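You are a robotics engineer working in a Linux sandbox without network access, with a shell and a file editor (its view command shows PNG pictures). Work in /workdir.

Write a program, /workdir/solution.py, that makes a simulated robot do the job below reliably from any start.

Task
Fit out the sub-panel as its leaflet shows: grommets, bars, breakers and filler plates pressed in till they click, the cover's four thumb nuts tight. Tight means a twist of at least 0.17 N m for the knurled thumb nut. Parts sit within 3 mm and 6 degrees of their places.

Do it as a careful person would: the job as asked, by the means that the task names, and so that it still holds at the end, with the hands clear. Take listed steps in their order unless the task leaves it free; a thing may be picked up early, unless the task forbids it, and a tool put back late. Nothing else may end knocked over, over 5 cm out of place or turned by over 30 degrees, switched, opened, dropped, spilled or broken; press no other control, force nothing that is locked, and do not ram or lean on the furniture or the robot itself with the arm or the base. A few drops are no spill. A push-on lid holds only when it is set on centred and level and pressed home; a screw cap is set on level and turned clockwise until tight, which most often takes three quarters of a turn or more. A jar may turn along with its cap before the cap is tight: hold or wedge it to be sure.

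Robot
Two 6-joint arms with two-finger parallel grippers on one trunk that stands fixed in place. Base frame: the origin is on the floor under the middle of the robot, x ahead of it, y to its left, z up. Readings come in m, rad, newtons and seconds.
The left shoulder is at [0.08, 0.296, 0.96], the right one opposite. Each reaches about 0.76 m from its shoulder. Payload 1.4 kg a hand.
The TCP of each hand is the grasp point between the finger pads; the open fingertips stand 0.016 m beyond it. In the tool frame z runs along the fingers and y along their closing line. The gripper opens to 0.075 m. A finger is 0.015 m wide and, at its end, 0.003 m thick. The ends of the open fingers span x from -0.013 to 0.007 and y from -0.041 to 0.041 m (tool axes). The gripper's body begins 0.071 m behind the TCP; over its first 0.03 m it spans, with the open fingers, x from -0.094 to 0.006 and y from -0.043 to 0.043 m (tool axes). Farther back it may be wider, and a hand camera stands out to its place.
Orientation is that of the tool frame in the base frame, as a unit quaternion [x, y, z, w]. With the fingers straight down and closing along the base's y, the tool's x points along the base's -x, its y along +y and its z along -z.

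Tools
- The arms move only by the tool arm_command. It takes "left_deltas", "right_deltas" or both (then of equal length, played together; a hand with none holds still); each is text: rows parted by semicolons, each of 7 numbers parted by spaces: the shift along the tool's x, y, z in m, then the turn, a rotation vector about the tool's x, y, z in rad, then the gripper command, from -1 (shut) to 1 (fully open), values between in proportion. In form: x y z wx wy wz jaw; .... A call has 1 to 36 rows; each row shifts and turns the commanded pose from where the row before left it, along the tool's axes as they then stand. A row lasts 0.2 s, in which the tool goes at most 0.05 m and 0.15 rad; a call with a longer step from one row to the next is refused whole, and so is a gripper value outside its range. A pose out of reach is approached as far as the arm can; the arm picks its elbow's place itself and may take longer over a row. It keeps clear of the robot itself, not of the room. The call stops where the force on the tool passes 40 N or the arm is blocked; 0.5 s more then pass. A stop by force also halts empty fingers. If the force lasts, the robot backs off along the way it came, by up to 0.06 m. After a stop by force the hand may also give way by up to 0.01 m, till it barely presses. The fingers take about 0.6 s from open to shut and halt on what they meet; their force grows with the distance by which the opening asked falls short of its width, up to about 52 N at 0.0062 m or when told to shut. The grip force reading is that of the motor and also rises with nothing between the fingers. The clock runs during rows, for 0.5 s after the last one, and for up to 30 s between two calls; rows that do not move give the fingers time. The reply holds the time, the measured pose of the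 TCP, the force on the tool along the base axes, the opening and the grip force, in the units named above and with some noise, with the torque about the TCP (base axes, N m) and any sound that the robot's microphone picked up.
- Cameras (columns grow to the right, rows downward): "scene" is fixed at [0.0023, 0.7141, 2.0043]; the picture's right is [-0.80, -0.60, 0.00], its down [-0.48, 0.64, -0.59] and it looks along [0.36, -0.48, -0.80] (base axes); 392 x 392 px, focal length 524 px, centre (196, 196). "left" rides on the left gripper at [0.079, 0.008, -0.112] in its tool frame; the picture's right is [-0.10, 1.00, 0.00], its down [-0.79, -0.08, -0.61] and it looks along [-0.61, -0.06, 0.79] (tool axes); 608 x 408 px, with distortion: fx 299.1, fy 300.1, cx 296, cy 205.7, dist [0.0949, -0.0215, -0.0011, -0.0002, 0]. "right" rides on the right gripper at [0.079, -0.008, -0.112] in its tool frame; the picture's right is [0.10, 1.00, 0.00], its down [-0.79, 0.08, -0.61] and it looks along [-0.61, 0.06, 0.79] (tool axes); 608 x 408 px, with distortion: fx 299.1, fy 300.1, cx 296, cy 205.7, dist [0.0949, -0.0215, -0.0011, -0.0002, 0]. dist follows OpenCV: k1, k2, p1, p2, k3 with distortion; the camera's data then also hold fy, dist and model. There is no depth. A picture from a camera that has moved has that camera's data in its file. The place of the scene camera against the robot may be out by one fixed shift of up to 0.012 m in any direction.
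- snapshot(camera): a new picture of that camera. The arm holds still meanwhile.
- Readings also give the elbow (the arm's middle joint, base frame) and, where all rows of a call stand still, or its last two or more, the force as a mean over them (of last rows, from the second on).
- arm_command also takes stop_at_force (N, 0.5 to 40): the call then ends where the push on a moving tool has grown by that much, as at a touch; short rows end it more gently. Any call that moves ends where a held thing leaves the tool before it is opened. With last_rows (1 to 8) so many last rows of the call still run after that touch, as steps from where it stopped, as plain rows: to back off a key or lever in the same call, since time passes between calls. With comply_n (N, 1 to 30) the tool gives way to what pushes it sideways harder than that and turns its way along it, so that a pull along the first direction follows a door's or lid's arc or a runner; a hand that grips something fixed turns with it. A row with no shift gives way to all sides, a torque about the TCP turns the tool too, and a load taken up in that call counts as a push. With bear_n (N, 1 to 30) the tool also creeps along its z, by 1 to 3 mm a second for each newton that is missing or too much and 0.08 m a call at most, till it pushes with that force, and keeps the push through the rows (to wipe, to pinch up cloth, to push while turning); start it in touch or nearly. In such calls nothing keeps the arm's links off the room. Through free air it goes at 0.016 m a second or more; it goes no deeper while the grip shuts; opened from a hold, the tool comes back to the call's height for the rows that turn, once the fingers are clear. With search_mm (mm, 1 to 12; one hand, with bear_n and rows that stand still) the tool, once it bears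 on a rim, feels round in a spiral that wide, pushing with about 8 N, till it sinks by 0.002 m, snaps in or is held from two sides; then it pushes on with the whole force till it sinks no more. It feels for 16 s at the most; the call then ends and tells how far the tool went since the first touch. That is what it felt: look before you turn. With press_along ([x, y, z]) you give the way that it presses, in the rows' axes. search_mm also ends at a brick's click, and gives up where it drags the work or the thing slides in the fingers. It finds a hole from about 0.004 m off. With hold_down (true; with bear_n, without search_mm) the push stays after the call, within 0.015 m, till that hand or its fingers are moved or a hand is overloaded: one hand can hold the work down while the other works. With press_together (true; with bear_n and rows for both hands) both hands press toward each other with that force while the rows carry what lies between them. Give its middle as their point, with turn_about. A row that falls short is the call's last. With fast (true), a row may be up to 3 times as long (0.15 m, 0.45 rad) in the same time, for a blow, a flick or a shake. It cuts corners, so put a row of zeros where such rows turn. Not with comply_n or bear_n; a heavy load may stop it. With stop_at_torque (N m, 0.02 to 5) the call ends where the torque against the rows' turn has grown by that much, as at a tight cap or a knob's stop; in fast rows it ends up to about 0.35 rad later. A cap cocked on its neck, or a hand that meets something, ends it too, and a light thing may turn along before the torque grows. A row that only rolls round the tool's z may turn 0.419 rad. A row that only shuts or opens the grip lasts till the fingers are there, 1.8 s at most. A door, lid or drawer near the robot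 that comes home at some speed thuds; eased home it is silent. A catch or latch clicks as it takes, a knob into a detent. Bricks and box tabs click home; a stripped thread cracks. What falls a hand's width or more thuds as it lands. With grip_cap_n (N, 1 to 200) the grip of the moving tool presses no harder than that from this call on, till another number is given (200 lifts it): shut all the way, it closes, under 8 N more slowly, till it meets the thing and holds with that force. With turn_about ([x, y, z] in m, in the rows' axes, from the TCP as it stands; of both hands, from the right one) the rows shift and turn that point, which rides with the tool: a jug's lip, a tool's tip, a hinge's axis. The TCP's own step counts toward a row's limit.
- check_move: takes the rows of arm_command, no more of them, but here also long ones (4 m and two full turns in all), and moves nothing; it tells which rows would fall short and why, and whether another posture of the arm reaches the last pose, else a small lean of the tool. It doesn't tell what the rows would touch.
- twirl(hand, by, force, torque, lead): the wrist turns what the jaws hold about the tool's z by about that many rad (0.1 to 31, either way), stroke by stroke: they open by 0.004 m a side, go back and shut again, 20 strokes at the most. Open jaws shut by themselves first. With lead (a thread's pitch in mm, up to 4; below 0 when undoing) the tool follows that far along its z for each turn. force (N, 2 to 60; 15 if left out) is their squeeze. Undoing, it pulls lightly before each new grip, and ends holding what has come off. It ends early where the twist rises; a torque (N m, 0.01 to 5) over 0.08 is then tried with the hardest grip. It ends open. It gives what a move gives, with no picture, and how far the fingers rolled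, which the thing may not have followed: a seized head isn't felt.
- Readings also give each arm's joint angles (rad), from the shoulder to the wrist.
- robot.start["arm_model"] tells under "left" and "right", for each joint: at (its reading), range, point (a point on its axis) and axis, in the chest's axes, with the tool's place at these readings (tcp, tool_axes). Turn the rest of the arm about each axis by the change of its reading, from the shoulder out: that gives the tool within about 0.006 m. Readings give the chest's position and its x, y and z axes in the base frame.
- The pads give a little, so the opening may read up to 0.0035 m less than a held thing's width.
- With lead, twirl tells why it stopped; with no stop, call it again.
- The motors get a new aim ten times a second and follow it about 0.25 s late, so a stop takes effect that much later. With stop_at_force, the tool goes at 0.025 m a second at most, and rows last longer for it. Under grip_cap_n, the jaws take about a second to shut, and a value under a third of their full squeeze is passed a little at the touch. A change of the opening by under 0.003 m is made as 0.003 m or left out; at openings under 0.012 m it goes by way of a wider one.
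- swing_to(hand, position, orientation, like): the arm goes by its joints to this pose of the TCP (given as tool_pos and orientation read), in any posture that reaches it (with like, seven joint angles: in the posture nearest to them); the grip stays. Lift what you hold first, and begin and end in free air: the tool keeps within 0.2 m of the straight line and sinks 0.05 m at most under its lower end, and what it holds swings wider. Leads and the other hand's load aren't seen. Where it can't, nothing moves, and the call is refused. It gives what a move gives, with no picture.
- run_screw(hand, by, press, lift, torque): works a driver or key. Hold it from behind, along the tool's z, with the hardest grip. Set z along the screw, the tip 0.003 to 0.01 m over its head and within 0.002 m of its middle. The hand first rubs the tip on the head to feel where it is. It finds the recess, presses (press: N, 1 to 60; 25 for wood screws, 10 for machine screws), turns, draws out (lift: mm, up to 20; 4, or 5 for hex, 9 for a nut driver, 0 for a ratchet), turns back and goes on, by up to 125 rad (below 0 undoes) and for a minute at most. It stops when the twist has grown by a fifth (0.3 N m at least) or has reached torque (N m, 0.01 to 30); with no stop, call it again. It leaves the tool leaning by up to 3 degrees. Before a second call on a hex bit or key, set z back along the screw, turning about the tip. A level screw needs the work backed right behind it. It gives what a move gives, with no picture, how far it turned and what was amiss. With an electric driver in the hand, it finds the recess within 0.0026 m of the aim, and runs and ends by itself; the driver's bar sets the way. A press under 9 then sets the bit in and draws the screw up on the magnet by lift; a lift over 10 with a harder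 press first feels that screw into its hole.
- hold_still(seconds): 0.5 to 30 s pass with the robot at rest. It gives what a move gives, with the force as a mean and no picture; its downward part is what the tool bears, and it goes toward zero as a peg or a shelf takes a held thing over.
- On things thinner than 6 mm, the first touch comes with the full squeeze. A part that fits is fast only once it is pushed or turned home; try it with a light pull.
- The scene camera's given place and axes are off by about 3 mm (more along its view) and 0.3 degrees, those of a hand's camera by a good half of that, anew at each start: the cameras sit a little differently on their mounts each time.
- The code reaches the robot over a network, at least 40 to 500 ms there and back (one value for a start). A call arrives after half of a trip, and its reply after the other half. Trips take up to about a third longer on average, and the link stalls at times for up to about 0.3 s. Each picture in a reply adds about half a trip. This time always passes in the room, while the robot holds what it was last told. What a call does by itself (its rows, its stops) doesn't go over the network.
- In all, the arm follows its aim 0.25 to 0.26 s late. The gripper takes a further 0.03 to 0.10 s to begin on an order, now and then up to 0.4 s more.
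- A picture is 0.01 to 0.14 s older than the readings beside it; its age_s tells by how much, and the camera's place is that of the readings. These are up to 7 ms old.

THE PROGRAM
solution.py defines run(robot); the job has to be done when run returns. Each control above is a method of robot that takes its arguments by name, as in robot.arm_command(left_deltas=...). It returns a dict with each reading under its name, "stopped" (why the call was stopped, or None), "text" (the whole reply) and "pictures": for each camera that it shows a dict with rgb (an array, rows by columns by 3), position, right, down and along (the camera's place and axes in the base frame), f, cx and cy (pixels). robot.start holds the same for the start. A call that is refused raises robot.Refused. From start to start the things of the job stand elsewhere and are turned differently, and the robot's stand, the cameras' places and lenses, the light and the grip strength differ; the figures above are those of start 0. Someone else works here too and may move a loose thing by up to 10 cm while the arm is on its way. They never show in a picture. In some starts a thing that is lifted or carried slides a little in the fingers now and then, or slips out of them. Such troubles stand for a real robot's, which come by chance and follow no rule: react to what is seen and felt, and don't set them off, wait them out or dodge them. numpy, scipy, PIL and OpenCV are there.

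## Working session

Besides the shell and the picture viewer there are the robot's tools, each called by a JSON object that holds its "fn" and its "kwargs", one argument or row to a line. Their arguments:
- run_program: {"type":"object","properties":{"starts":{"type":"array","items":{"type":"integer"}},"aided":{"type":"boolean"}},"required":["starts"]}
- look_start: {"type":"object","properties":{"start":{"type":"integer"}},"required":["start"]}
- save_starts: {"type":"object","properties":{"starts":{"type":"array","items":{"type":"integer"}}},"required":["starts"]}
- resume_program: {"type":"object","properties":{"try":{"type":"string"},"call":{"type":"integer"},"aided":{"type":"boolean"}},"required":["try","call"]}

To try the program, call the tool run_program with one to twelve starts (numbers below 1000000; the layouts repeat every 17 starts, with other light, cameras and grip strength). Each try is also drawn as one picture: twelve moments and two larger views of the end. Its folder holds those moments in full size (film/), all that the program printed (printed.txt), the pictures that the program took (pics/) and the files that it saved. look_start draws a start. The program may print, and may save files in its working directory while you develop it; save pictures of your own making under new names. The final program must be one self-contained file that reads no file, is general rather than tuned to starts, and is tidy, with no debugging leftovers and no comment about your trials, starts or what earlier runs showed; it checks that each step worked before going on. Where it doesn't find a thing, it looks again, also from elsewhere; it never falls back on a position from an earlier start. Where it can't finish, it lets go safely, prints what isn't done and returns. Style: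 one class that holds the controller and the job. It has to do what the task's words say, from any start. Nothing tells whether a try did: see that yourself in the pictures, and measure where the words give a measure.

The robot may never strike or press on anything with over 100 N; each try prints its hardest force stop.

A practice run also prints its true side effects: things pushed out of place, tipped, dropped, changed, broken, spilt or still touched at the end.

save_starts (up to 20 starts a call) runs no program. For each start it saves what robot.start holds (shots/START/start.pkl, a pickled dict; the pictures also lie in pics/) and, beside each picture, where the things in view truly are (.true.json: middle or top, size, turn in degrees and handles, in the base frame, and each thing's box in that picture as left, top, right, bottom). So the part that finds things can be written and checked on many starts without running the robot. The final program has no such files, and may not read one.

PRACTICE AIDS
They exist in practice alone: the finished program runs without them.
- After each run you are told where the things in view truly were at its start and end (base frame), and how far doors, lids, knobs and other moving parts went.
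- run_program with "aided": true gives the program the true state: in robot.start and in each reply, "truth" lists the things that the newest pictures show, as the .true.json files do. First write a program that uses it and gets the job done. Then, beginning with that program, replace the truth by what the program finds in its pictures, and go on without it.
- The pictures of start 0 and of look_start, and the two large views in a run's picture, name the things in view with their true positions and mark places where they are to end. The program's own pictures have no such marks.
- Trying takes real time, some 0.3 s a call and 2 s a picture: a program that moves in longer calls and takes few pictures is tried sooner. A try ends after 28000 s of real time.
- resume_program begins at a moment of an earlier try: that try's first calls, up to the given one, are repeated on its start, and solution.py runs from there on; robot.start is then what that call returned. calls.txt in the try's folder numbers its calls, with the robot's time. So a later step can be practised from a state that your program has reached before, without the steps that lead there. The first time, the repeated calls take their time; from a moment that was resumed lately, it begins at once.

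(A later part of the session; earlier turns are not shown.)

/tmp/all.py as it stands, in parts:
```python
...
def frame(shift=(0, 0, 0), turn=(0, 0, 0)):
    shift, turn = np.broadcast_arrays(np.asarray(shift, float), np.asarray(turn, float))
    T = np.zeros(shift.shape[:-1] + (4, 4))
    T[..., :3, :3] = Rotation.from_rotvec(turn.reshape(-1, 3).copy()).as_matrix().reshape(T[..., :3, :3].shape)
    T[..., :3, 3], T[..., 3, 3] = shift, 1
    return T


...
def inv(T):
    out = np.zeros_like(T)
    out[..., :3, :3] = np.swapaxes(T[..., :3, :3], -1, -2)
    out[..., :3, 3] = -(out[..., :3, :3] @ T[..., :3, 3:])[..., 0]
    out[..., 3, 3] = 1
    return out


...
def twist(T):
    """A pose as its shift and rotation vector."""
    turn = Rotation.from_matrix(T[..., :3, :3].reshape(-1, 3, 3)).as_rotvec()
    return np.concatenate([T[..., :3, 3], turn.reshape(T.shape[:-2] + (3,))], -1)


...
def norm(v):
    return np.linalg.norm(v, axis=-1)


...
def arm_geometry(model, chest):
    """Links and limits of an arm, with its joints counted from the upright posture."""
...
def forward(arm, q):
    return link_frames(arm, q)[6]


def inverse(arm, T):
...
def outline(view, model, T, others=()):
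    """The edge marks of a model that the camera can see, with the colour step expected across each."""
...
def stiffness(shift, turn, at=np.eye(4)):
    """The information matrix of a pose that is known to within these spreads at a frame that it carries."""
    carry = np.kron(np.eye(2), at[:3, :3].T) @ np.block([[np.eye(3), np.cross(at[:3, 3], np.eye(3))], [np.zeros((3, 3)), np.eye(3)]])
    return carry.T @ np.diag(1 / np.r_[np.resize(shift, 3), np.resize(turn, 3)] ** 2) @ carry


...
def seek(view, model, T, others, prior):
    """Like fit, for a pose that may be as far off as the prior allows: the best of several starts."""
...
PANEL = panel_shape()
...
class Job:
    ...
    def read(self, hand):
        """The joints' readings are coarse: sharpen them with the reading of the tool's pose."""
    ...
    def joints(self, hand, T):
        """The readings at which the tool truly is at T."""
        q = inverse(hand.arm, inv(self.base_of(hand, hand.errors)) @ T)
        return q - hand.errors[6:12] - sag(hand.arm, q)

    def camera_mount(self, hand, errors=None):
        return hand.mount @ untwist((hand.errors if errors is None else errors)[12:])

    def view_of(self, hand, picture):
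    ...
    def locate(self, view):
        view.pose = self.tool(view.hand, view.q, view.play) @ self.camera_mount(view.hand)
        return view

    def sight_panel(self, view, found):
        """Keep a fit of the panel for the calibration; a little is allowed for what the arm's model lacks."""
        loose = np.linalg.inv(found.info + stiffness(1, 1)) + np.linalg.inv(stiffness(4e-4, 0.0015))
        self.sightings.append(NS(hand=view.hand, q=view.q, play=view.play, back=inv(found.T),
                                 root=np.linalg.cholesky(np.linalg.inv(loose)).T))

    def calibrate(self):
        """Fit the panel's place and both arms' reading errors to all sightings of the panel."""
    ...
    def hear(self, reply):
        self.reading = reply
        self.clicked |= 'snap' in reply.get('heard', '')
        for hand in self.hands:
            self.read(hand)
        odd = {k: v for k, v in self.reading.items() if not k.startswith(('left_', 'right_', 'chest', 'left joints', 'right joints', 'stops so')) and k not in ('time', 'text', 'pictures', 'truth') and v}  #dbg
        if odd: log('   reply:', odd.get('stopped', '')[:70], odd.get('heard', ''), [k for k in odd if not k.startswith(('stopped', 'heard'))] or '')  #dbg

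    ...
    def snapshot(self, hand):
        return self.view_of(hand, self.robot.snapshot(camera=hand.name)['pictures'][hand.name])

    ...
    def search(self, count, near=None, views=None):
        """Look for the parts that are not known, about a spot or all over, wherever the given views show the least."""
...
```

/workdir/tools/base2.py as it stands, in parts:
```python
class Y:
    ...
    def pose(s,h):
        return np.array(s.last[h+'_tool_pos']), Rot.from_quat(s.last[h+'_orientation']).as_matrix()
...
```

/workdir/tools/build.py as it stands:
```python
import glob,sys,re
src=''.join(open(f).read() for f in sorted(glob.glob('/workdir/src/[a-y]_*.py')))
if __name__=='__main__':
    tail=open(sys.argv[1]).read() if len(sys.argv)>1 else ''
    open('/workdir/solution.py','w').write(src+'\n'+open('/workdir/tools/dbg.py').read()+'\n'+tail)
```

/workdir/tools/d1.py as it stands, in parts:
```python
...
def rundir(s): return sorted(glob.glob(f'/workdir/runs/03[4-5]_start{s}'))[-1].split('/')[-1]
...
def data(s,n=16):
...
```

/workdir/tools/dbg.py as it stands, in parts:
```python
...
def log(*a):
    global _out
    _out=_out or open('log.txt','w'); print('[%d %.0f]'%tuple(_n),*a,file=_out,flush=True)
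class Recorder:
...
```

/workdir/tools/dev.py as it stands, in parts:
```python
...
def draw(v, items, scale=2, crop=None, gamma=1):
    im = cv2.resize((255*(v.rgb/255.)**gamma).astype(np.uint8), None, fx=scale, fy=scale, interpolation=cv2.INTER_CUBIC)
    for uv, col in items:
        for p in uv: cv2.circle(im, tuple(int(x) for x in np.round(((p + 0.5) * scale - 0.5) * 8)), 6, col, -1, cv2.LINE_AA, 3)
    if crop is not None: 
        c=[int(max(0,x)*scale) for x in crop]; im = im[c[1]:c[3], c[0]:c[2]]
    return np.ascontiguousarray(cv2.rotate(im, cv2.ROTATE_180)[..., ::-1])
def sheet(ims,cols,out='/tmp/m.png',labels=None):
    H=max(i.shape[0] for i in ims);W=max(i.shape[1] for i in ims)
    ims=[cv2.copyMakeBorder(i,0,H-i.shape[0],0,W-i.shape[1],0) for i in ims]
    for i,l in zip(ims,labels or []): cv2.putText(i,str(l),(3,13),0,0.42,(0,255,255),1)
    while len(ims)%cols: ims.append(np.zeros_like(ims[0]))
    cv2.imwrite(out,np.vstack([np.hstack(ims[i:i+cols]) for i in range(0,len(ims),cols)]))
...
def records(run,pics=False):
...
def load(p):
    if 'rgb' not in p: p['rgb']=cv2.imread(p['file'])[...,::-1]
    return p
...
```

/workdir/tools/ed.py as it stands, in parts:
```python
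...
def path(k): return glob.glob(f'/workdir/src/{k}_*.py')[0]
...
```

View /tmp/m.png

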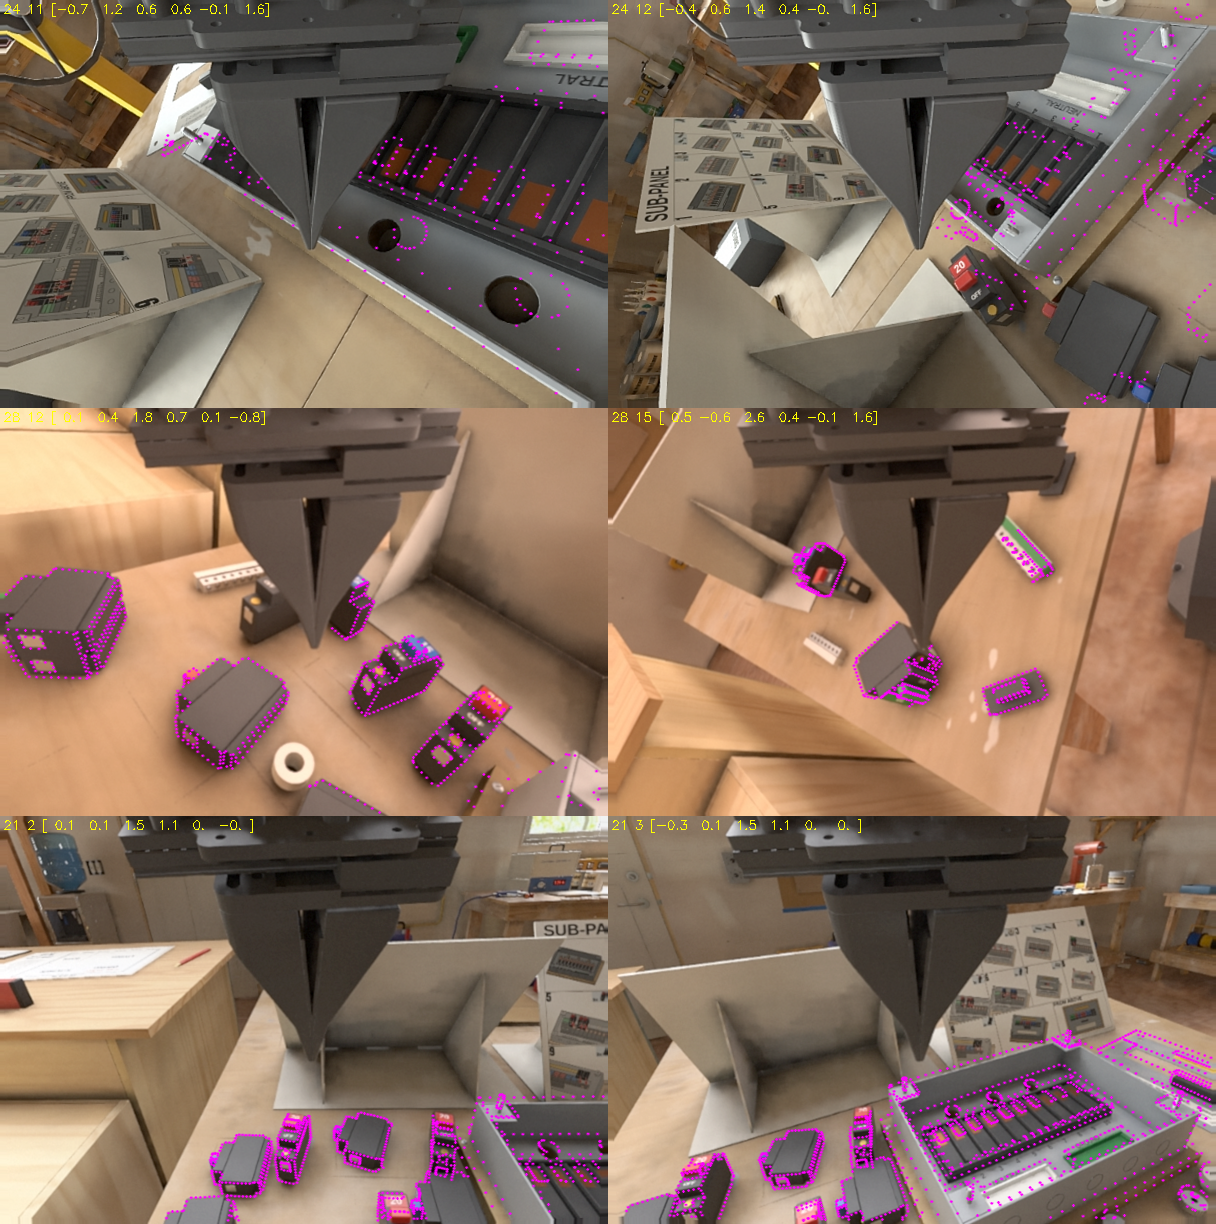

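```bash
cd /workdir/tools; cat > d6.py <<'E'
from d1 import *
os.environ['RECAL']='1'
for s in eval(sys.argv[1]):
    J,V,TR=data(s,24); print(s,'mount fits',[len(h.mount_fits) for h in J.hands]); print((J.hands[0].errors*1000).round())
    J.sightings=[]; idx=[]
    for i,v in enumerate(V):
        b=inv(v.pose); f=seek(v,PANEL,b@J.panel,[],stiffness(0.01,0.04,inv(J.panel)@v.pose@frame((0,0,0.1))))
        if f and f.score>0.45 and f.count>250: J.sight_panel(v,f); idx.append(i); d=twist(inv(v.pose)@J.panel@inv(f.T))*1000; print(i,v.hand.name[0],v.q.round(1),'%.2f'%f.score,f.count,d.round()) if v.hand.name=='left' else 0
    J.calibrate(); print((J.hands[0].errors*1000).round())
    for i,sg in zip(idx,J.sightings):
        v=J.locate(V[i]); 
        if v.hand.name=='left': print(i,(twist(inv(v.pose)@J.panel@sg.back)*1000).round(),end=' ')
E
python3 d6.py '[24]'; grep -v found ../runs/034_start24/log.txt | sed -n 12,32p | cut -c1-140
```

```text
24 mount fits [1, 1]
[  1.  -1.  -3.   5. -13.   1.  21.  11.   9.  87.  22.  88.  -1.   1.   3.  -1.   0.   3.]
0 l [-0.  -0.2  2.   1.4 -0.  -0. ] 0.54 685 [-0.  3.  1.  5. -0. -0.]
1 l [ 0.   0.1  1.5  1.3  0.  -0. ] 0.53 1023 [-3. -1. -0. -3.  3.  1.]
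2 l [0.1 0.1 1.5 1.1 0.  0. ] 0.56 437 [-3. -2.  1. -0.  2. -1.]
3 l [-0.3  0.1  1.5  1.1  0.  -0. ] 0.55 1511 [-1. -0. -1. -2.  4.  3.]
11 l [-0.7  1.2  0.6  0.6 -0.1  1.6] 0.75 537 [-12.  -1.   3.  -7. -18. -15.]
12 l [-0.4  0.6  1.4  0.4 -0.   1.6] 0.64 670 [ 20.   5. -13.  15.  57.  41.]
14 l [ 1.1 -0.1  2.4  0.8  0.6  1.5] 0.57 496 [  3.   7.  -3.  24.  -8. -24.]
15 l [-0.4 -0.1  2.5 -0.3  0.  -0.9] 0.67 344 [ 1. -1.  2. -5. -3. -6.]
19 l [-0.9 -0.   2.1  0.6 -0.5 -0.1] 0.61 813 [ 1. -1.  2. -3. -3. -3.]
20 l [-0.6  0.6  1.4  0.4 -0.1  1.6] 0.69 1120 [-1.  0. -0. -0.  3.  2.]
21 l [-1.5  0.8  0.9  1.2 -0.6 -1.5] 0.51 773 [-0.  1.  3.  7.  3.  6.]
[  1.  -1.  -3.   5. -13.   1.  21.  12.   7.  88.  22.  88.  -1.   1.   3.  -1.  -0.   2.]
0 [-1.  3.  1.  4. -0. -0.] 1 [-3. -2. -0. -3.  4.  1.] 2 [-3. -2.  1. -1.  2. -1.] 3 [-1. -1. -1. -3.  5.  3.] 11 [-12.  -1.   3.  -7. -16. -14.] 12 [ 20.   5. -14.  15.  58.  42.] 14 [  2.   7.  -2.  23.  -7. -23.] 15 [ 1. -1.  1. -6. -3. -6.] 19 [ 0. -2.  2. -4. -3. -3.] 20 [-1.  0. -0. -0.  4.  3.] 21 [-0.  1.  4.  7.  3.  6.] [24 29]    travel right way 1 room 5 ends [16. 16.]
[26 39]    panel 0.68 330 [-2.5  1.   1.8  4.7 -3.1  2.6] [-0.4  0.2  0.5  3.7 -7.5  1.2]
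[26 39]    view 10 search
[26 39]    travel right way 1 room 5 ends [16. 16.]
[27 44]    travel left way 1 room 5 ends [16. 16.]
[29 49]    view 11 search
[29 49]    travel left way 1 room 5 ends [16. 16.]
[31 51]    view 12 search
[31 51]    travel left way 1 room 5 ends [16. 16.]
[32 56]    travel right way 1 room 5 ends [16. 16.]
[34 59]    view 13 search
[34 59]    travel right way 1 room 5 ends [16. 16.]
[35 63]    travel left way 1 room 2 ends [16. 16.]
[37 65]    panel 0.57 494 [ 5.   3.3  4.5 38.2  0.3 -0.3] [ 2.9  3.2  2.  34.3  2.6 -0.9]
[37 65]    view 14 search
[37 65]    travel left way 2 room 2 ends [16. 16.]
[39 70]    panel 0.67 345 [ 0.7 -2.9 -0.5 -7.3  4.1  1.1] [-0.  -1.5  0.1 -5.3  4.4  1.1]
[39 70]    view 15 search
[39 70] SEARCH 4 None ['20 A breaker', 'thumb nut']
[39 70]    travel left way 1 room 2 ends [16. 16.]
[40 92]    travel right way 1 room 5 ends [16. 16.]
```

```bash
cd /workdir/tools; cat > d7.py <<'E'
from d1 import *
for run in sys.argv[1].split(','):
    R=records(run); J=Job.__new__(Job); J.reading=R[0][2]; J.clicked=False; J.hands=[]
    for name,side in(('left',1),('right',-1)):
        arm=arm_geometry(J.reading['arm_model'][name],np.array([0,0,0.96])); h=NS(name=name,arm=arm,q=None,play=0); J.read(h); p=J.reading['pictures'][name]
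        cam=lambda p:frame(p['position'],Rotation.from_matrix(np.array([p[k] for k in('right','down','along')]).T).as_rotvec())
        h.mount=inv(forward(arm,h.q))@cam(p); J.hands.append(h)
    i=0; out=[]
    for c,(name,k,r) in enumerate(R[1:]):
        if name=='snapshot':
            h=J.hands[k['camera']=='right']; p=r['pictures'][h.name]; d=(inverse(h.arm,cam(p)@inv(h.mount))-h.q)*1000
            if np.abs(d).max()>3: out.append(f"v{i}@{c+1} {d.round().astype(int)} age {p.get('age_s')}")
            i+=1
        else: J.hear(r)
    print(run,i,'views',len(out),*out[:8],sep='; ')
E
python3 d7.py 034_start24,034_start21,034_start28,032_start6,032_start8 | tr -s ' '; python3 - <<'E'
import sys; sys.path.insert(0,'/workdir/tools')
from dev import *
R=records('034_start24')
for c in (28,30): print(R[c][0],len(R[c][1].get('left_deltas','').split(';')),R[c][2]['time']-R[c-1][2].get('time',0),R[c][1].get('left_deltas','').split(';')[-3:], R[c][2]['left_joint angles'])
print(R[29][2]['text'][:300], R[29][2].keys(), R[29][2]['pictures']['left'].keys())
E
```

```text
034_start24; 24; views; 13; v2@8 [ 1 2 -4 2 0 1] age 0.109; v3@10 [ 1 3 -4 1 -1 0] age 0.117; v4@12 [ 1 3 -2 -1 0 0] age 0.125; v10@26 [ 1 -10 20 -11 -1 1] age 0.12; v11@29 [ -1 10 -10 8 -2 -2] age 0.109; v12@31 [-2 3 -4 -1 -3 -2] age 0.128; v14@37 [-3 -2 3 -5 0 -5] age 0.106; v16@42 [ 1 4 -7 4 1 0] age 0.13
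034_start21; 16; views; 6; v4@12 [ 3 -2 1 1 0 3] age 0.033; v6@17 [-1 2 -3 2 -1 1] age 0.039; v7@19 [ 0 1 -3 2 0 0] age 0.034; v10@26 [ 3 7 -13 5 0 1] age 0.028; v11@29 [-2 2 -4 -2 0 -1] age 0.03; v13@35 [ 0 -3 8 -6 3 -1] age 0.051
034_start28; 24; views; 9; v10@26 [ 3 -5 8 -5 0 3] age 0.029; v11@29 [-2 -3 5 -4 0 -2] age 0.045; v13@34 [-1 -3 2 1 -2 0] age 0.027; v14@36 [ 2 -5 4 -3 -1 5] age 0.025; v15@39 [-3 4 -3 0 -1 -3] age 0.023; v16@42 [ 0 -5 1 1 -3 1] age 0.028; v17@44 [ 2 -4 5 -2 -1 3] age 0.035; v22@57 [-1 -4 7 -6 -1 -2] age 0.044
032_start6; 269; views; 102; v15@73 [-2 -4 5 -4 -1 -2] age 0.12; v24@136 [ 0 2 -4 2 0 0] age 0.105; v25@155 [ 0 2 -3 1 1 0] age 0.106; v26@170 [ 1 -2 4 1 -1 1] age 0.103; v27@186 [ 2 0 1 3 -1 1] age 0.104; v34@277 [-2 2 -3 -1 0 -1] age 0.119; v35@284 [ 0 2 -3 -1 0 -1] age 0.132; v38@306 [-2 -3 5 -5 -1 1] age 0.13
032_start8; 156; views; 63; v10@26 [-1 -8 15 -9 0 1] age 0.035; v12@30 [-2 1 2 -6 0 0] age 0.047; v14@35 [ 2 3 -2 1 0 4] age 0.033; v15@41 [ 1 3 -2 0 -1 4] age 0.035; v22@134 [ 1 -3 5 -4 1 1] age 0.042; v27@183 [-1 -1 -3 3 1 2] age 0.026; v32@242 [ 0 2 -5 2 0 1] age 0.029; v34@265 [ 0 3 -4 1 0 1] age 0.054
arm_command 21 5.0 ['-0.026495 0.006304 0.020831 -0.039454 -0.025406 0.112896 -1.000000', '-0.020614 0.004878 0.015750 -0.032038 -0.018169 0.086973 -1.000000', '-0.008458 0.002128 0.006381 -0.013528 -0.007055 0.035617 -1.000000'] [0.695, 1.185, 0.0, 0.648, 0.571, 1.634, -1.569]
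arm_command 8 51.4 ['0.027116 -0.012847 -0.022799 0.003248 0.028359 -0.027944 -1.000000', '0.020036 -0.012019 -0.017390 0.002536 0.021744 -0.021482 -1.000000', '0.008068 -0.005435 -0.007033 0.001051 0.008916 -0.008823 -1.000000'] [0.44, 0.574, 0.0, 1.445, 0.38, 1.616, -1.6]
taken dict_keys(['stopped', 'text', 'taken', 'truth', 'pictures']) dict_keys(['position', 'right', 'down', 'along', 'f', 'cx', 'cy', 'fy', 'dist', 'model', 'age_s'])
```

```bash
cd /workdir/tools; cat > d8.py <<'E'
from d1 import *
os.environ['RECAL']='1'
for s in eval(sys.argv[1]):
    J,V,TR=data(s,24); last={}
    for i,v in enumerate(V):
        b=inv(v.pose); f=seek(v,PANEL,b@J.panel,[],stiffness(0.01,0.04,inv(J.panel)@v.pose@frame((0,0,0.1)))); h=v.hand
        if f and f.score>0.5 and f.count>250:
            d=(J.joints(h,J.panel@inv(f.T)@inv(J.camera_mount(h)))-v.q)*1000
            if np.abs(d).max()>14: print(s,i,h.name[0],v.q.round(1),'%.2f'%f.score,f.count,'dq',d.round(),'came',(v.q-last.get(h.name,v.q)).round(1),flush=True)
        last[h.name]=v.q
E
./par d8.py '[24,17,20]' '[25,28,21,23]'
```

```text
24 0 l [-0.  -0.2  2.   1.4 -0.  -0. ] 0.54 685 dq [ -3.  14. -12.   6.   0.  -5.] came [0. 0. 0. 0. 0. 0.]
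24 5 r [-0.  -0.2  1.9  1.4 -0.  -0. ] 0.59 458 dq [ 4. 14. -2. -6. -2. -1.] came [0. 0. 0. 0. 0. 0.]
24 11 l [-0.7  1.2  0.6  0.6 -0.1  1.6] 0.75 537 dq [  4. -45. 117. -47.   4.  -0.] came [-0.3  1.3 -1.2 -0.8 -0.1  1.6]
24 12 l [-0.4  0.6  1.4  0.4 -0.   1.6] 0.64 670 dq [ -2.  -2. -62.  -7.   1.  -1.] came [ 0.3 -0.6  0.8 -0.2  0.   0. ]
24 14 l [ 1.1 -0.1  2.4  0.8  0.6  1.5] 0.57 496 dq [-15.  12. -37.  41. -26. -18.] came [ 1.5 -0.7  0.9  0.4  0.6 -0.1]
24 15 l [-0.4 -0.1  2.5 -0.3  0.  -0.9] 0.67 344 dq [  6.   8.   5. -20.   4.  -0.] came [-1.4 -0.1  0.2 -1.1 -0.6 -2.5]
24 21 l [-1.5  0.8  0.9  1.2 -0.6 -1.5] 0.51 773 dq [ 10.  15. -24.  14.   5.   7.] came [-0.9  0.2 -0.6  0.9 -0.6 -3.1]
17 6 r [-0.   0.1  1.5  1.3  0.   0. ] 0.53 1405 dq [  6. -14.  20. -12.   1.   4.] came [-0.   0.4 -0.5 -0.1  0.   0. ]
17 7 r [-0.1  0.1  1.5  1.1  0.  -0. ] 0.52 1363 dq [  6. -11.  16.  -8.   3.   2.] came [-0.1 -0.  -0.  -0.2 -0.  -0. ]
17 13 r [ 0.6  1.1  0.7  0.6  0.  -1.6] 0.67 601 dq [ -1. -10.  21. -12.   3.  -3.] came [ 0.6  0.3 -0.3 -0.2  0.5 -1.9]
17 19 l [ 0.4  0.1  2.2  0.5  0.9 -0.5] 0.56 301 dq [-14.   9.   1. -24.  -4. -14.] came [ 1.1 -0.8  1.6 -0.5  0.9 -2.3]
17 22 l [1.  0.1 2.2 0.8 0.6 1.5] 0.58 520 dq [-32. -17.  34. -41.   4. -33.] came [ 0.9 -0.9  1.5 -0.1  0.2  0. ]
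20 0 l [-0.  -0.2  2.   1.4  0.  -0. ] 0.58 590 dq [-13.  -6.  11. -10.  -2. -14.] came [0. 0. 0. 0. 0. 0.]
20 1 l [0.  0.1 1.5 1.3 0.  0. ] 0.65 262 dq [ -7.  -6.  14. -12.  -0.  -6.] came [ 0.   0.4 -0.5 -0.1  0.   0. ]
20 12 r [ 0.1  1.   0.7  1.2  0.  -0. ] 0.61 336 dq [ -2.  32. -62.  39.   0.  -0.] came [ 1.1  0.3 -0.6 -0.2  0.2  0.1]
20 18 r [ 0.1  0.8  0.8  1.2  0.  -0.8] 0.59 1031 dq [ -6.  28. -44.  25.  -6.  -3.] came [ 0.4 -0.3  0.2  0.  -0.6 -2. ]
20 19 l [-0.3  0.6  1.1  1.   0.4  1.6] 0.55 795 dq [ -2.  15. -29.  19.  -6.   0.] came [-0.4  0.7 -1.2  0.3  0.3  0.2]
20 22 r [-0.8 -0.1  2.4  1.  -0.6 -1.1] 0.54 449 dq [ 13.  13. -18.   7.   3.   8.] came [-0.9 -0.9  1.6 -0.2 -0.6 -0.2]
25 9 r [ 0.4 -0.1  1.9  1.4 -0.  -0. ] 0.57 685 dq [-22.  15.  -6.  -2. -13. -25.] came [ 0.  -0.2  0.3  0.3  0.   0. ]
25 12 l [-0.5  0.8  1.1  0.9 -0.   1.7] 0.54 718 dq [  3.  -8.  16. -12.   2.  -1.] came [-0.8  0.7 -1.1  0.3  0.   0.1]
25 13 r [-1.3 -0.   2.3  0.8 -0.6 -1.6] 0.61 542 dq [ 21.  -1.   2. -10.   4.  20.] came [-1.6 -0.8  1.4 -0.3 -0.6  0.1]
28 2 l [ 0.1  0.1  1.5  1.1 -0.   0. ] 0.53 532 dq [ -6.  24. -24.  15.  -3. -12.] came [ 0.1 -0.  -0.  -0.2 -0.   0. ]
28 10 r [ 0.5  1.   0.8  1.  -0.  -1.6] 0.59 838 dq [ -3.  13. -24.  18.  -1.  -2.] came [ 0.2  1.1 -1.1 -0.4 -0.  -1.6]
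21 2 l [ 0.1  0.1  1.5  1.1  0.  -0. ] 0.55 417 dq [ -5.  23. -42.  21.   1.  -3.] came [ 0.1 -0.  -0.1 -0.2  0.  -0. ]
21 7 r [-0.1  0.1  1.4  1.1  0.   0. ] 0.58 692 dq [  4.  18. -24.  13.  -1.  -1.] came [-0.1 -0.  -0.  -0.2  0.  -0. ]
21 15 l [-0.8  0.7  1.   1.2  0.3 -1. ] 0.53 713 dq [  4.  11. -21.  14.   2.  -0.] came [-1.3  0.4 -1.   0.8 -0.2 -0.9]
```

```bash
cd /workdir/tools; python3 - <<'E'
from dev import *
R=records('034_start24')
for c in range(27,33):
    n,k,r=R[c]
    if n=='snapshot': p=r['pictures'][k['camera']]; print(c,n,p['position'],p['along'],p['age_s'],r['taken'])
    else: print(c,n,list(k)[0][:4],len(list(k.values())[0].split(';')),r['time'],r['left_joint angles'],r['left_force'],r['left_moment'],r['left_tool_pos'],[x for x in r if not x.startswith(('left_','right_','chest'))])
E
ls ../runs/034_start24/film | head -20 | tr '\n' ' '; sed -n 25,34p ../runs/034_start24/calls.txt | cut -c1-150
```

```text
27 arm_command righ 15 43.6 [0.003, -0.257, 0.0, 1.969, 1.442, 1.576, 0.003] [1.2, -0.7, -0.4] [-0.04, 0.0, -0.03] [0.2167, 0.2999, 1.0007] ['stopped', 'text', 'time', "right joints allow a turn about the tool's z of", 'truth', 'pictures']
28 arm_command left 21 48.6 [0.695, 1.185, 0.0, 0.648, 0.571, 1.634, -1.569] [-7.0, 6.2, -0.3] [-0.09, -0.05, -0.02] [0.6145, -0.0917, 0.8792] ['stopped', 'text', 'time', "left joints allow a turn about the tool's z of", 'truth', 'pictures']
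29 snapshot [0.6031 0.0108 0.9676] [ 0.0333 -0.7546 -0.6554] 0.109 
30 arm_command left 8 51.4 [0.44, 0.574, 0.0, 1.445, 0.38, 1.616, -1.6] [2.4, -2.1, 1.5] [0.06, 0.07, 0.03] [0.5994, 0.1034, 0.9546] ['stopped', 'text', 'time', "left joints allow a turn about the tool's z of", 'truth', 'pictures']
31 snapshot [0.5663 0.1996 1.0469] [ 0.2065 -0.7274 -0.6544] 0.128 
32 arm_command left 19 56.4 [0.007, -0.253, 0.0, 1.97, 1.342, 1.581, 0.073] [2.3, -1.3, 0.2] [0.06, -0.04, 0.0] [0.2412, 0.2975, 0.9964] ['stopped', 'text', 'time', "left joints allow a turn about the tool's z of", 'truth', 'pictures']
00_0s.png 01_5s.png 02_17s.png 03_24s.png 04_49s.png 05_56s.png 06_70s.png 07_92s.png 08_107s.png 09_119s.png 10_137s.png 11_137s.png 25 39.4 s arm_command
26 39.6 s snapshot
27 43.6 s arm_command
28 48.6 s arm_command
29 48.8 s snapshot
30 51.4 s arm_command
31 51.6 s snapshot
32 56.4 s arm_command
33 59.3 s arm_command
34 59.7 s snapshot
```

```bash
cd /workdir/tools; cat > d9.py <<'E'
from d1 import *
s=24
J,V,TR=data(s,24); R=records(rundir(s),'files'); h=J.hands[0]
for c in (28,29,30,31):
    n,k,r=R[c]; print(c,list(r['pictures']),end=' ')
    if n!='snapshot': J.hear(r)
    if 'left' not in r['pictures']: print(); continue
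    v=J.view_of(h,load(r['pictures']['left'])); b=inv(v.pose); f=seek(v,PANEL,b@J.panel,[],stiffness(0.012,0.05,inv(J.panel)@v.pose@frame((0,0,0.1))))
    print(r['pictures']['left']['file'][-14:],r['pictures']['left']['age_s'],'%.2f'%f.score,f.count,v.q.round(3),((J.joints(h,J.panel@inv(f.T)@inv(J.camera_mount(h)))-v.q)*1000).round())
E
python3 d9.py; ls ../runs/034_start24/pics | tr '\n' ' ' | cut -c1-900
```

```text
28 [] 
29 ['left'] s/035_left.png 0.109 0.75 523 [-0.697  1.194  0.637  0.579 -0.065  1.567] [  5. -45. 117. -47.   5.  -0.]
30 [] 
31 ['left'] s/037_left.png 0.128 0.65 665 [-0.442  0.577  1.441  0.379 -0.048  1.598] [ -2.  -5. -60.  -8.  -0.  -1.]
000_left.json 000_left.png 000_right.json 000_right.png 000_scene.json 000_scene.png 005_left.json 005_left.png 007_left.json 007_left.png 009_left.json 009_left.png 012_left.json 012_left.png 014_left.json 014_left.png 018_right.json 018_right.png 020_right.json 020_right.png 022_right.json 022_right.png 025_right.json 025_right.png 027_right.json 027_right.png 031_right.json 031_right.png 035_left.json 035_left.png 037_left.json 037_left.png 041_right.json 041_right.png 045_left.json 045_left.png 048_left.json 048_left.png 052_right.json 052_right.png 055_right.json 055_right.png 059_left.json 059_left.png 061_left.json 061_left.png 064_left.json 064_left.png 066_left.json 066_left.png 070_right.json 070_right.png 072_right.json 072_right.png 
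```

```bash
cd /workdir/tools; cat > d9.py <<'E'
from d1 import *
s=24
J,V,TR=data(s,24); ims=[]
for i in (11,12):
    v=V[i]; b=inv(v.pose); f=seek(v,PANEL,b@J.panel,[],stiffness(0.012,0.05,inv(J.panel)@v.pose@frame((0,0,0.1))))
    ims.append(draw(v,[(outline(v,PANEL,b@J.panel).uv,(255,0,255)),(outline(v,PANEL,f.T).uv,(0,255,0))],1.5,(0,0,400,408),0.7))
sheet(ims,2)
E
python3 d9.py
```

```text
(no output)
```

View /tmp/m.png

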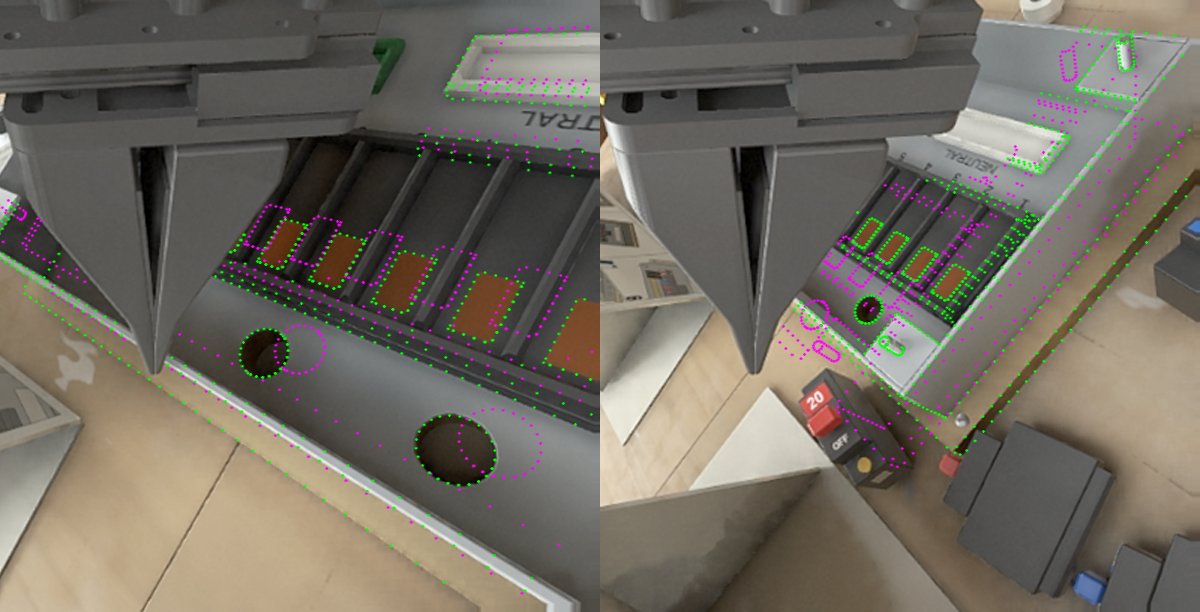

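```bash
cd /workdir/tools; cat > d7.py <<'E'
from d1 import *
for run in sys.argv[1].split(','):
    R=records(run); J=Job.__new__(Job); J.reading=R[0][2]; J.clicked=False; J.hands=[]
    for name,side in(('left',1),('right',-1)):
        arm=arm_geometry(J.reading['arm_model'][name],np.array([0,0,0.96])); h=NS(name=name,arm=arm,q=None,play=0); J.read(h); J.hands.append(h)
    p=J.reading['pictures']; cam=lambda p:frame(p['position'],Rotation.from_matrix(np.array([p[k] for k in('right','down','along')]).T).as_rotvec())
    for h in J.hands: h.mount=inv(forward(h.arm,h.q))@cam(p[h.name])
    out=[]; lat=[]
    for c,(name,k,r) in enumerate(R[1:]):
        if name=='snapshot':
            h=J.hands[k['camera']=='right']; p=r['pictures'][h.name]; pn,pk,pr=R[c]
            if pn=='arm_command' and h.name+'_deltas' in pk:
                rows=np.array([x.split() for x in pk[h.name+'_deltas'].split(';')],float)
                out.append((norm(rows[:,:3]).sum(),norm((cam(p)@inv(h.mount)-forward(h.arm,h.q))[:3,3])*1000))
        else: J.hear(r)
    out=np.array(out); print(run,*[f'len {a}-{b}: n{m.sum()} med {np.median(out[m,1]):.2f} p90 {np.percentile(out[m,1],90):.2f};' for a,b in((0,.02),(.02,.08),(.08,.25),(.25,9)) for m in [(out[:,0]>a)&(out[:,0]<b)] if m.any()])
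E
python3 d7.py 032_start6,032_start8,032_start10,032_start11
```

```text
032_start6 len 0-0.02: n31 med 0.37 p90 0.82; len 0.02-0.08: n47 med 0.60 p90 1.24; len 0.08-0.25: n60 med 0.49 p90 0.98; len 0.25-9: n122 med 0.58 p90 1.15;
032_start8 len 0-0.02: n25 med 0.53 p90 0.81; len 0.02-0.08: n53 med 0.63 p90 1.12; len 0.08-0.25: n34 med 0.64 p90 1.04; len 0.25-9: n37 med 0.63 p90 1.07;
032_start10 len 0-0.02: n40 med 0.91 p90 1.32; len 0.02-0.08: n81 med 1.32 p90 1.64; len 0.08-0.25: n40 med 0.94 p90 1.47; len 0.25-9: n71 med 1.17 p90 1.79;
032_start11 len 0-0.02: n82 med 1.16 p90 1.36; len 0.02-0.08: n31 med 0.81 p90 1.28; len 0.08-0.25: n39 med 0.80 p90 1.18; len 0.25-9: n58 med 1.02 p90 1.38;
```

```bash
cd /workdir; cat > /tmp/x.py <<'E'
def run(robot):
    r=Recorder(robot)
    r.snapshot(camera='left'); r.snapshot(camera='left'); r.hold_still(seconds=0.5); r.snapshot(camera='left'); r.hold_still(seconds=2); r.snapshot(camera='left')
E
python3 tools/build.py /tmp/x.py
```

```text
(no output)
```

{"fn": "resume_program", "kwargs": {
  "try": "034_start24",
  "call": 30
}}

```text
start 24: the program ran to its end; ended at 57 s after 6 calls; force stops 0; side effects: none; picture: runs/035_start24/film.png
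truly, at the start (base frame, m): panel cover middle [0.474, -0.455, 0.751], turned 128.0 degrees; cable grommet middle [0.342, 0.259, 0.75], turned -112.0 degrees; cable grommet middle [0.345, -0.056, 0.75], turned -122.0 degrees; cable grommet middle [0.321, 0.039, 0.75], turned 33.0 degrees; neutral bar middle [0.384, 0.175, 0.751], turned -77.0 degrees; ground bar middle [0.427, 0.254, 0.748], turned 180.0 degrees; twenty amp breaker middle [0.634, 0.135, 0.752], turned 103.0 degrees; fifteen amp breaker middle [0.63, 0.214, 0.752], turned 108.0 degrees; fifteen amp breaker middle [0.401, 0.404, 0.752], turned 107.0 degrees; twenty amp breaker middle [0.668, 0.048, 0.777], turned 168.0 degrees; fifteen amp breaker middle [0.47, 0.141, 0.777], turned -100.0 degrees; twenty amp breaker middle [0.524, 0.221, 0.752], turned 1.0 degrees; thirty amp breaker middle [0.613, 0.383, 0.766], turned 177.0 degrees; knurled thumb nut middle [0.379, 0.083, 0.747], turned -164.0 degrees; knurled thumb nut middle [0.383, 0.002, 0.747], turned -105.0 degrees; knurled thumb nut middle [0.352, -0.143, 0.747], turned 125.0 degrees
truly, at the end (base frame, m): panel cover middle [0.474, -0.455, 0.751], turned 128.0 degrees; cable grommet middle [0.342, 0.259, 0.75], turned -112.0 degrees; cable grommet middle [0.345, -0.056, 0.75], turned -122.0 degrees; cable grommet middle [0.321, 0.039, 0.75], turned 33.0 degrees; neutral bar middle [0.384, 0.175, 0.751], turned -77.0 degrees; ground bar middle [0.427, 0.254, 0.748], turned 180.0 degrees; twenty amp breaker middle [0.634, 0.135, 0.752], turned 103.0 degrees; fifteen amp breaker middle [0.63, 0.214, 0.752], turned 108.0 degrees; fifteen amp breaker middle [0.401, 0.404, 0.752], turned 107.0 degrees; twenty amp breaker middle [0.668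, 0.048, 0.777], turned 168.0 degrees; fifteen amp breaker middle [0.47, 0.141, 0.777], turned -100.0 degrees; twenty amp breaker middle [0.524, 0.221, 0.752], turned 1.0 degrees; thirty amp breaker middle [0.613, 0.383, 0.766], turned 177.0 degrees; knurled thumb nut middle [0.379, 0.083, 0.747], turned -164.0 degrees; knurled thumb nut middle [0.383, 0.002, 0.747], turned -105.0 degrees; knurled thumb nut middle [0.352, -0.143, 0.747], turned 125.0 degrees
```

```bash
cd /workdir/tools; mv ../runs/035_start24 ../runs/x035_s24; cat > d9.py <<'E'
from d1 import *
import json
J,V,TR=data(24,24); h=J.hands[0]; print(sorted(os.listdir('/workdir/runs/x035_s24/pics'))[-8:])
R=records('x035_s24'); files=sorted(glob.glob('/workdir/runs/x035_s24/pics/*left.png'))[-4:]
for n,k,r in R:
    if n!='snapshot': J.hear(r); print(n,r['time'],r['left_joint angles'],r['left_force']); continue
    p=r['pictures']['left']; p['file']=files.pop(0); v=J.view_of(h,load(p)); b=inv(v.pose); f=seek(v,PANEL,b@J.panel,[],stiffness(0.012,0.05,inv(J.panel)@v.pose@frame((0,0,0.1))))
    print(p['age_s'],'%.2f'%f.score,f.count,v.q.round(3),((J.joints(h,J.panel@inv(f.T)@inv(J.camera_mount(h)))-v.q)*1000).round())
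E
python3 d9.py
```

```text
['038_left.json', '038_left.png', '039_left.json', '039_left.png', '041_left.json', '041_left.png', '044_left.json', '044_left.png']
start 51.4 [0.44, 0.574, 0.0, 1.445, 0.38, 1.616, -1.6] [3.2, -1.7, 1.3]
0.118 0.65 665 [-0.442  0.577  1.441  0.379 -0.048  1.597] [ -2.  -4. -60.  -8.   0.  -1.]
0.106 0.64 641 [-0.442  0.577  1.441  0.38  -0.049  1.597] [ -3.  -4. -25.  -8.  -1.  -2.]
hold_still 53.2 [0.438, 0.574, 0.0, 1.456, 0.379, 1.616, -1.6] [3.1, -1.9, 0.8]
0.129 0.67 496 [-0.442  0.577  1.449  0.379 -0.049  1.597] [-3. -1.  9. -7.  0. -2.]
hold_still 56.2 [0.438, 0.574, 0.0, 1.456, 0.379, 1.616, -1.6] [3.8, -1.4, 0.7]
0.099 0.67 495 [-0.442  0.576  1.45   0.379 -0.049  1.597] [-3. -1.  9. -8. -0. -2.]
```

```bash
cd /workdir; python3 - <<'E'
import re,numpy as np
for r in (6,8,10,11):
    L=open(f'runs/032_start{r}/log.txt').read().split('\n'); D={}
    for i,l in enumerate(L):
        m=re.search(r'panel ([\d.]+) (\d+) \[(.*)\] \[(.*)\]',l)
        if ' view ' in l:
            tag=l.split()[-1]; m=re.search(r'panel ([\d.]+) (\d+) \[(.*)\] \[(.*)\]',L[i-1])
            D.setdefault(tag,[]).append(np.array(m.group(4).split(),float) if m else None)
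    print(r,*[f'{t}: {sum(x is None for x in v)}/{len(v)} none, mm {np.percentile([np.linalg.norm(x[:3]) for x in v if x is not None] or [0],[50,90,100]).round(1)};' for t,v in D.items() if t in('hover','search','pick','nut')])
E
```

```text
6 pick: 18/24 none, mm [0.9 2.4 2.8]; hover: 22/60 none, mm [0.6 1.5 1.8]; search: 99/128 none, mm [ 2.5  5.6 10.7]; nut: 3/4 none, mm [3.2 3.2 3.2];
8 search: 12/16 none, mm [2.9 5.2 6.1]; pick: 17/26 none, mm [1.6 3.9 4.5]; hover: 20/59 none, mm [0.6 1.5 7.6]; nut: 4/4 none, mm [0. 0. 0.];
10 search: 40/67 none, mm [1.2 5.1 9.4]; pick: 12/30 none, mm [1.1 2.5 7.1]; hover: 33/71 none, mm [1.  2.9 7.6];
11 search: 30/54 none, mm [1.7 5.3 6.1]; pick: 15/19 none, mm [ 3.1  8.9 11.2]; hover: 70/100 none, mm [0.7 2.  4.3];
```

```bash
cd /workdir; cat > /tmp/x.py <<'E'
def run(robot):
    r=Recorder(robot)
    for i in range(9): r.snapshot(camera='left')
    r.hold_still(seconds=0.5); r.snapshot(camera='left')
E
python3 tools/build.py /tmp/x.py
```

```text
(no output)
```

{"fn": "resume_program", "kwargs": {
  "try": "034_start24",
  "call": 30
}}

```text
start 24: the program ran to its end; ended at 56 s after 11 calls; force stops 0; side effects: none; picture: runs/036_start24/film.png
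truly, at the start (base frame, m): panel cover middle [0.474, -0.455, 0.751], turned 128.0 degrees; cable grommet middle [0.342, 0.259, 0.75], turned -112.0 degrees; cable grommet middle [0.345, -0.056, 0.75], turned -122.0 degrees; cable grommet middle [0.321, 0.039, 0.75], turned 33.0 degrees; neutral bar middle [0.384, 0.175, 0.751], turned -77.0 degrees; ground bar middle [0.427, 0.254, 0.748], turned 180.0 degrees; twenty amp breaker middle [0.634, 0.135, 0.752], turned 103.0 degrees; fifteen amp breaker middle [0.63, 0.214, 0.752], turned 108.0 degrees; fifteen amp breaker middle [0.401, 0.404, 0.752], turned 107.0 degrees; twenty amp breaker middle [0.668, 0.048, 0.777], turned 168.0 degrees; fifteen amp breaker middle [0.47, 0.141, 0.777], turned -100.0 degrees; twenty amp breaker middle [0.524, 0.221, 0.752], turned 1.0 degrees; thirty amp breaker middle [0.613, 0.383, 0.766], turned 177.0 degrees; knurled thumb nut middle [0.379, 0.083, 0.747], turned -164.0 degrees; knurled thumb nut middle [0.383, 0.002, 0.747], turned -105.0 degrees; knurled thumb nut middle [0.352, -0.143, 0.747], turned 125.0 degrees
truly, at the end (base frame, m): panel cover middle [0.474, -0.455, 0.751], turned 128.0 degrees; cable grommet middle [0.342, 0.259, 0.75], turned -112.0 degrees; cable grommet middle [0.345, -0.056, 0.75], turned -122.0 degrees; cable grommet middle [0.321, 0.039, 0.75], turned 33.0 degrees; neutral bar middle [0.384, 0.175, 0.751], turned -77.0 degrees; ground bar middle [0.427, 0.254, 0.748], turned 180.0 degrees; twenty amp breaker middle [0.634, 0.135, 0.752], turned 103.0 degrees; fifteen amp breaker middle [0.63, 0.214, 0.752], turned 108.0 degrees; fifteen amp breaker middle [0.401, 0.404, 0.752], turned 107.0 degrees; twenty amp breaker middle [0.668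, 0.048, 0.777], turned 168.0 degrees; fifteen amp breaker middle [0.47, 0.141, 0.777], turned -100.0 degrees; twenty amp breaker middle [0.524, 0.221, 0.752], turned 1.0 degrees; thirty amp breaker middle [0.613, 0.383, 0.766], turned 177.0 degrees; knurled thumb nut middle [0.379, 0.083, 0.747], turned -164.0 degrees; knurled thumb nut middle [0.383, 0.002, 0.747], turned -105.0 degrees; knurled thumb nut middle [0.352, -0.143, 0.747], turned 125.0 degrees
```

```bash
cd /workdir/tools; d=$(ls -d ../runs/03*_start24 | tail -1); echo $d; rm -rf ../runs/x035_s24; mv $d ../runs/x035_s24; sed -i 's/\[-4:\]/[-10:]/; s/v.q.round(3)/v.q.round(4)/; s/; print(sorted.*$//' d9.py; python3 d9.py; tail -11 ../runs/x035_s24/calls.txt | tr '\n' ';'
```

```text
../runs/036_start24
start 51.4 [0.44, 0.574, 0.0, 1.445, 0.38, 1.616, -1.6] [3.2, -1.7, 1.3]
0.118 0.64 665 [-0.4416  0.5769  1.441   0.3792 -0.0485  1.5974] [ -3.  -4. -59.  -9.   0.  -1.]
0.106 0.63 641 [-0.4417  0.5768  1.4413  0.3796 -0.0487  1.5973] [ -3.  -4. -25.  -8.  -1.  -2.]
0.103 0.68 525 [-0.4417  0.5771  1.4456  0.3808 -0.0488  1.5973] [-3. -2.  2. -9.  0. -2.]
0.124 0.68 496 [-0.4418  0.5768  1.4488  0.3798 -0.0491  1.597 ] [-3. -2. 10. -8. -0. -2.]
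0.101 0.67 496 [-0.4418  0.5768  1.4488  0.3799 -0.0491  1.597 ] [-3. -2. 10. -8.  0. -2.]
0.122 0.67 495 [-0.4417  0.5767  1.449   0.3798 -0.0491  1.5971] [-3. -2. 10. -8. -0. -2.]
0.099 0.67 496 [-0.4417  0.5767  1.449   0.3798 -0.0491  1.5971] [-3. -2. 11. -9. -0. -2.]
0.12 0.67 495 [-0.4417  0.5767  1.449   0.3798 -0.0491  1.5971] [-4. -2. 11. -9. -1. -2.]
0.117 0.67 495 [-0.4417  0.5767  1.4489  0.3799 -0.0491  1.597 ] [-4. -2. 11. -9. -1. -2.]
hold_still 55.4 [0.438, 0.574, 0.0, 1.456, 0.379, 1.616, -1.6] [3.2, -0.9, 0.3]
0.131 0.68 494 [-0.4416  0.5764  1.4498  0.3794 -0.0492  1.597 ] [-3. -2. 10. -9.  0. -2.]
31 51.6 s snapshot;32 51.9 s snapshot;33 52.2 s snapshot;34 52.5 s snapshot;35 52.9 s snapshot;36 53.2 s snapshot;37 53.5 s snapshot;38 53.8 s snapshot;39 54.1 s snapshot;40 55.4 s hold_still;41 55.6 s snapshot;
```

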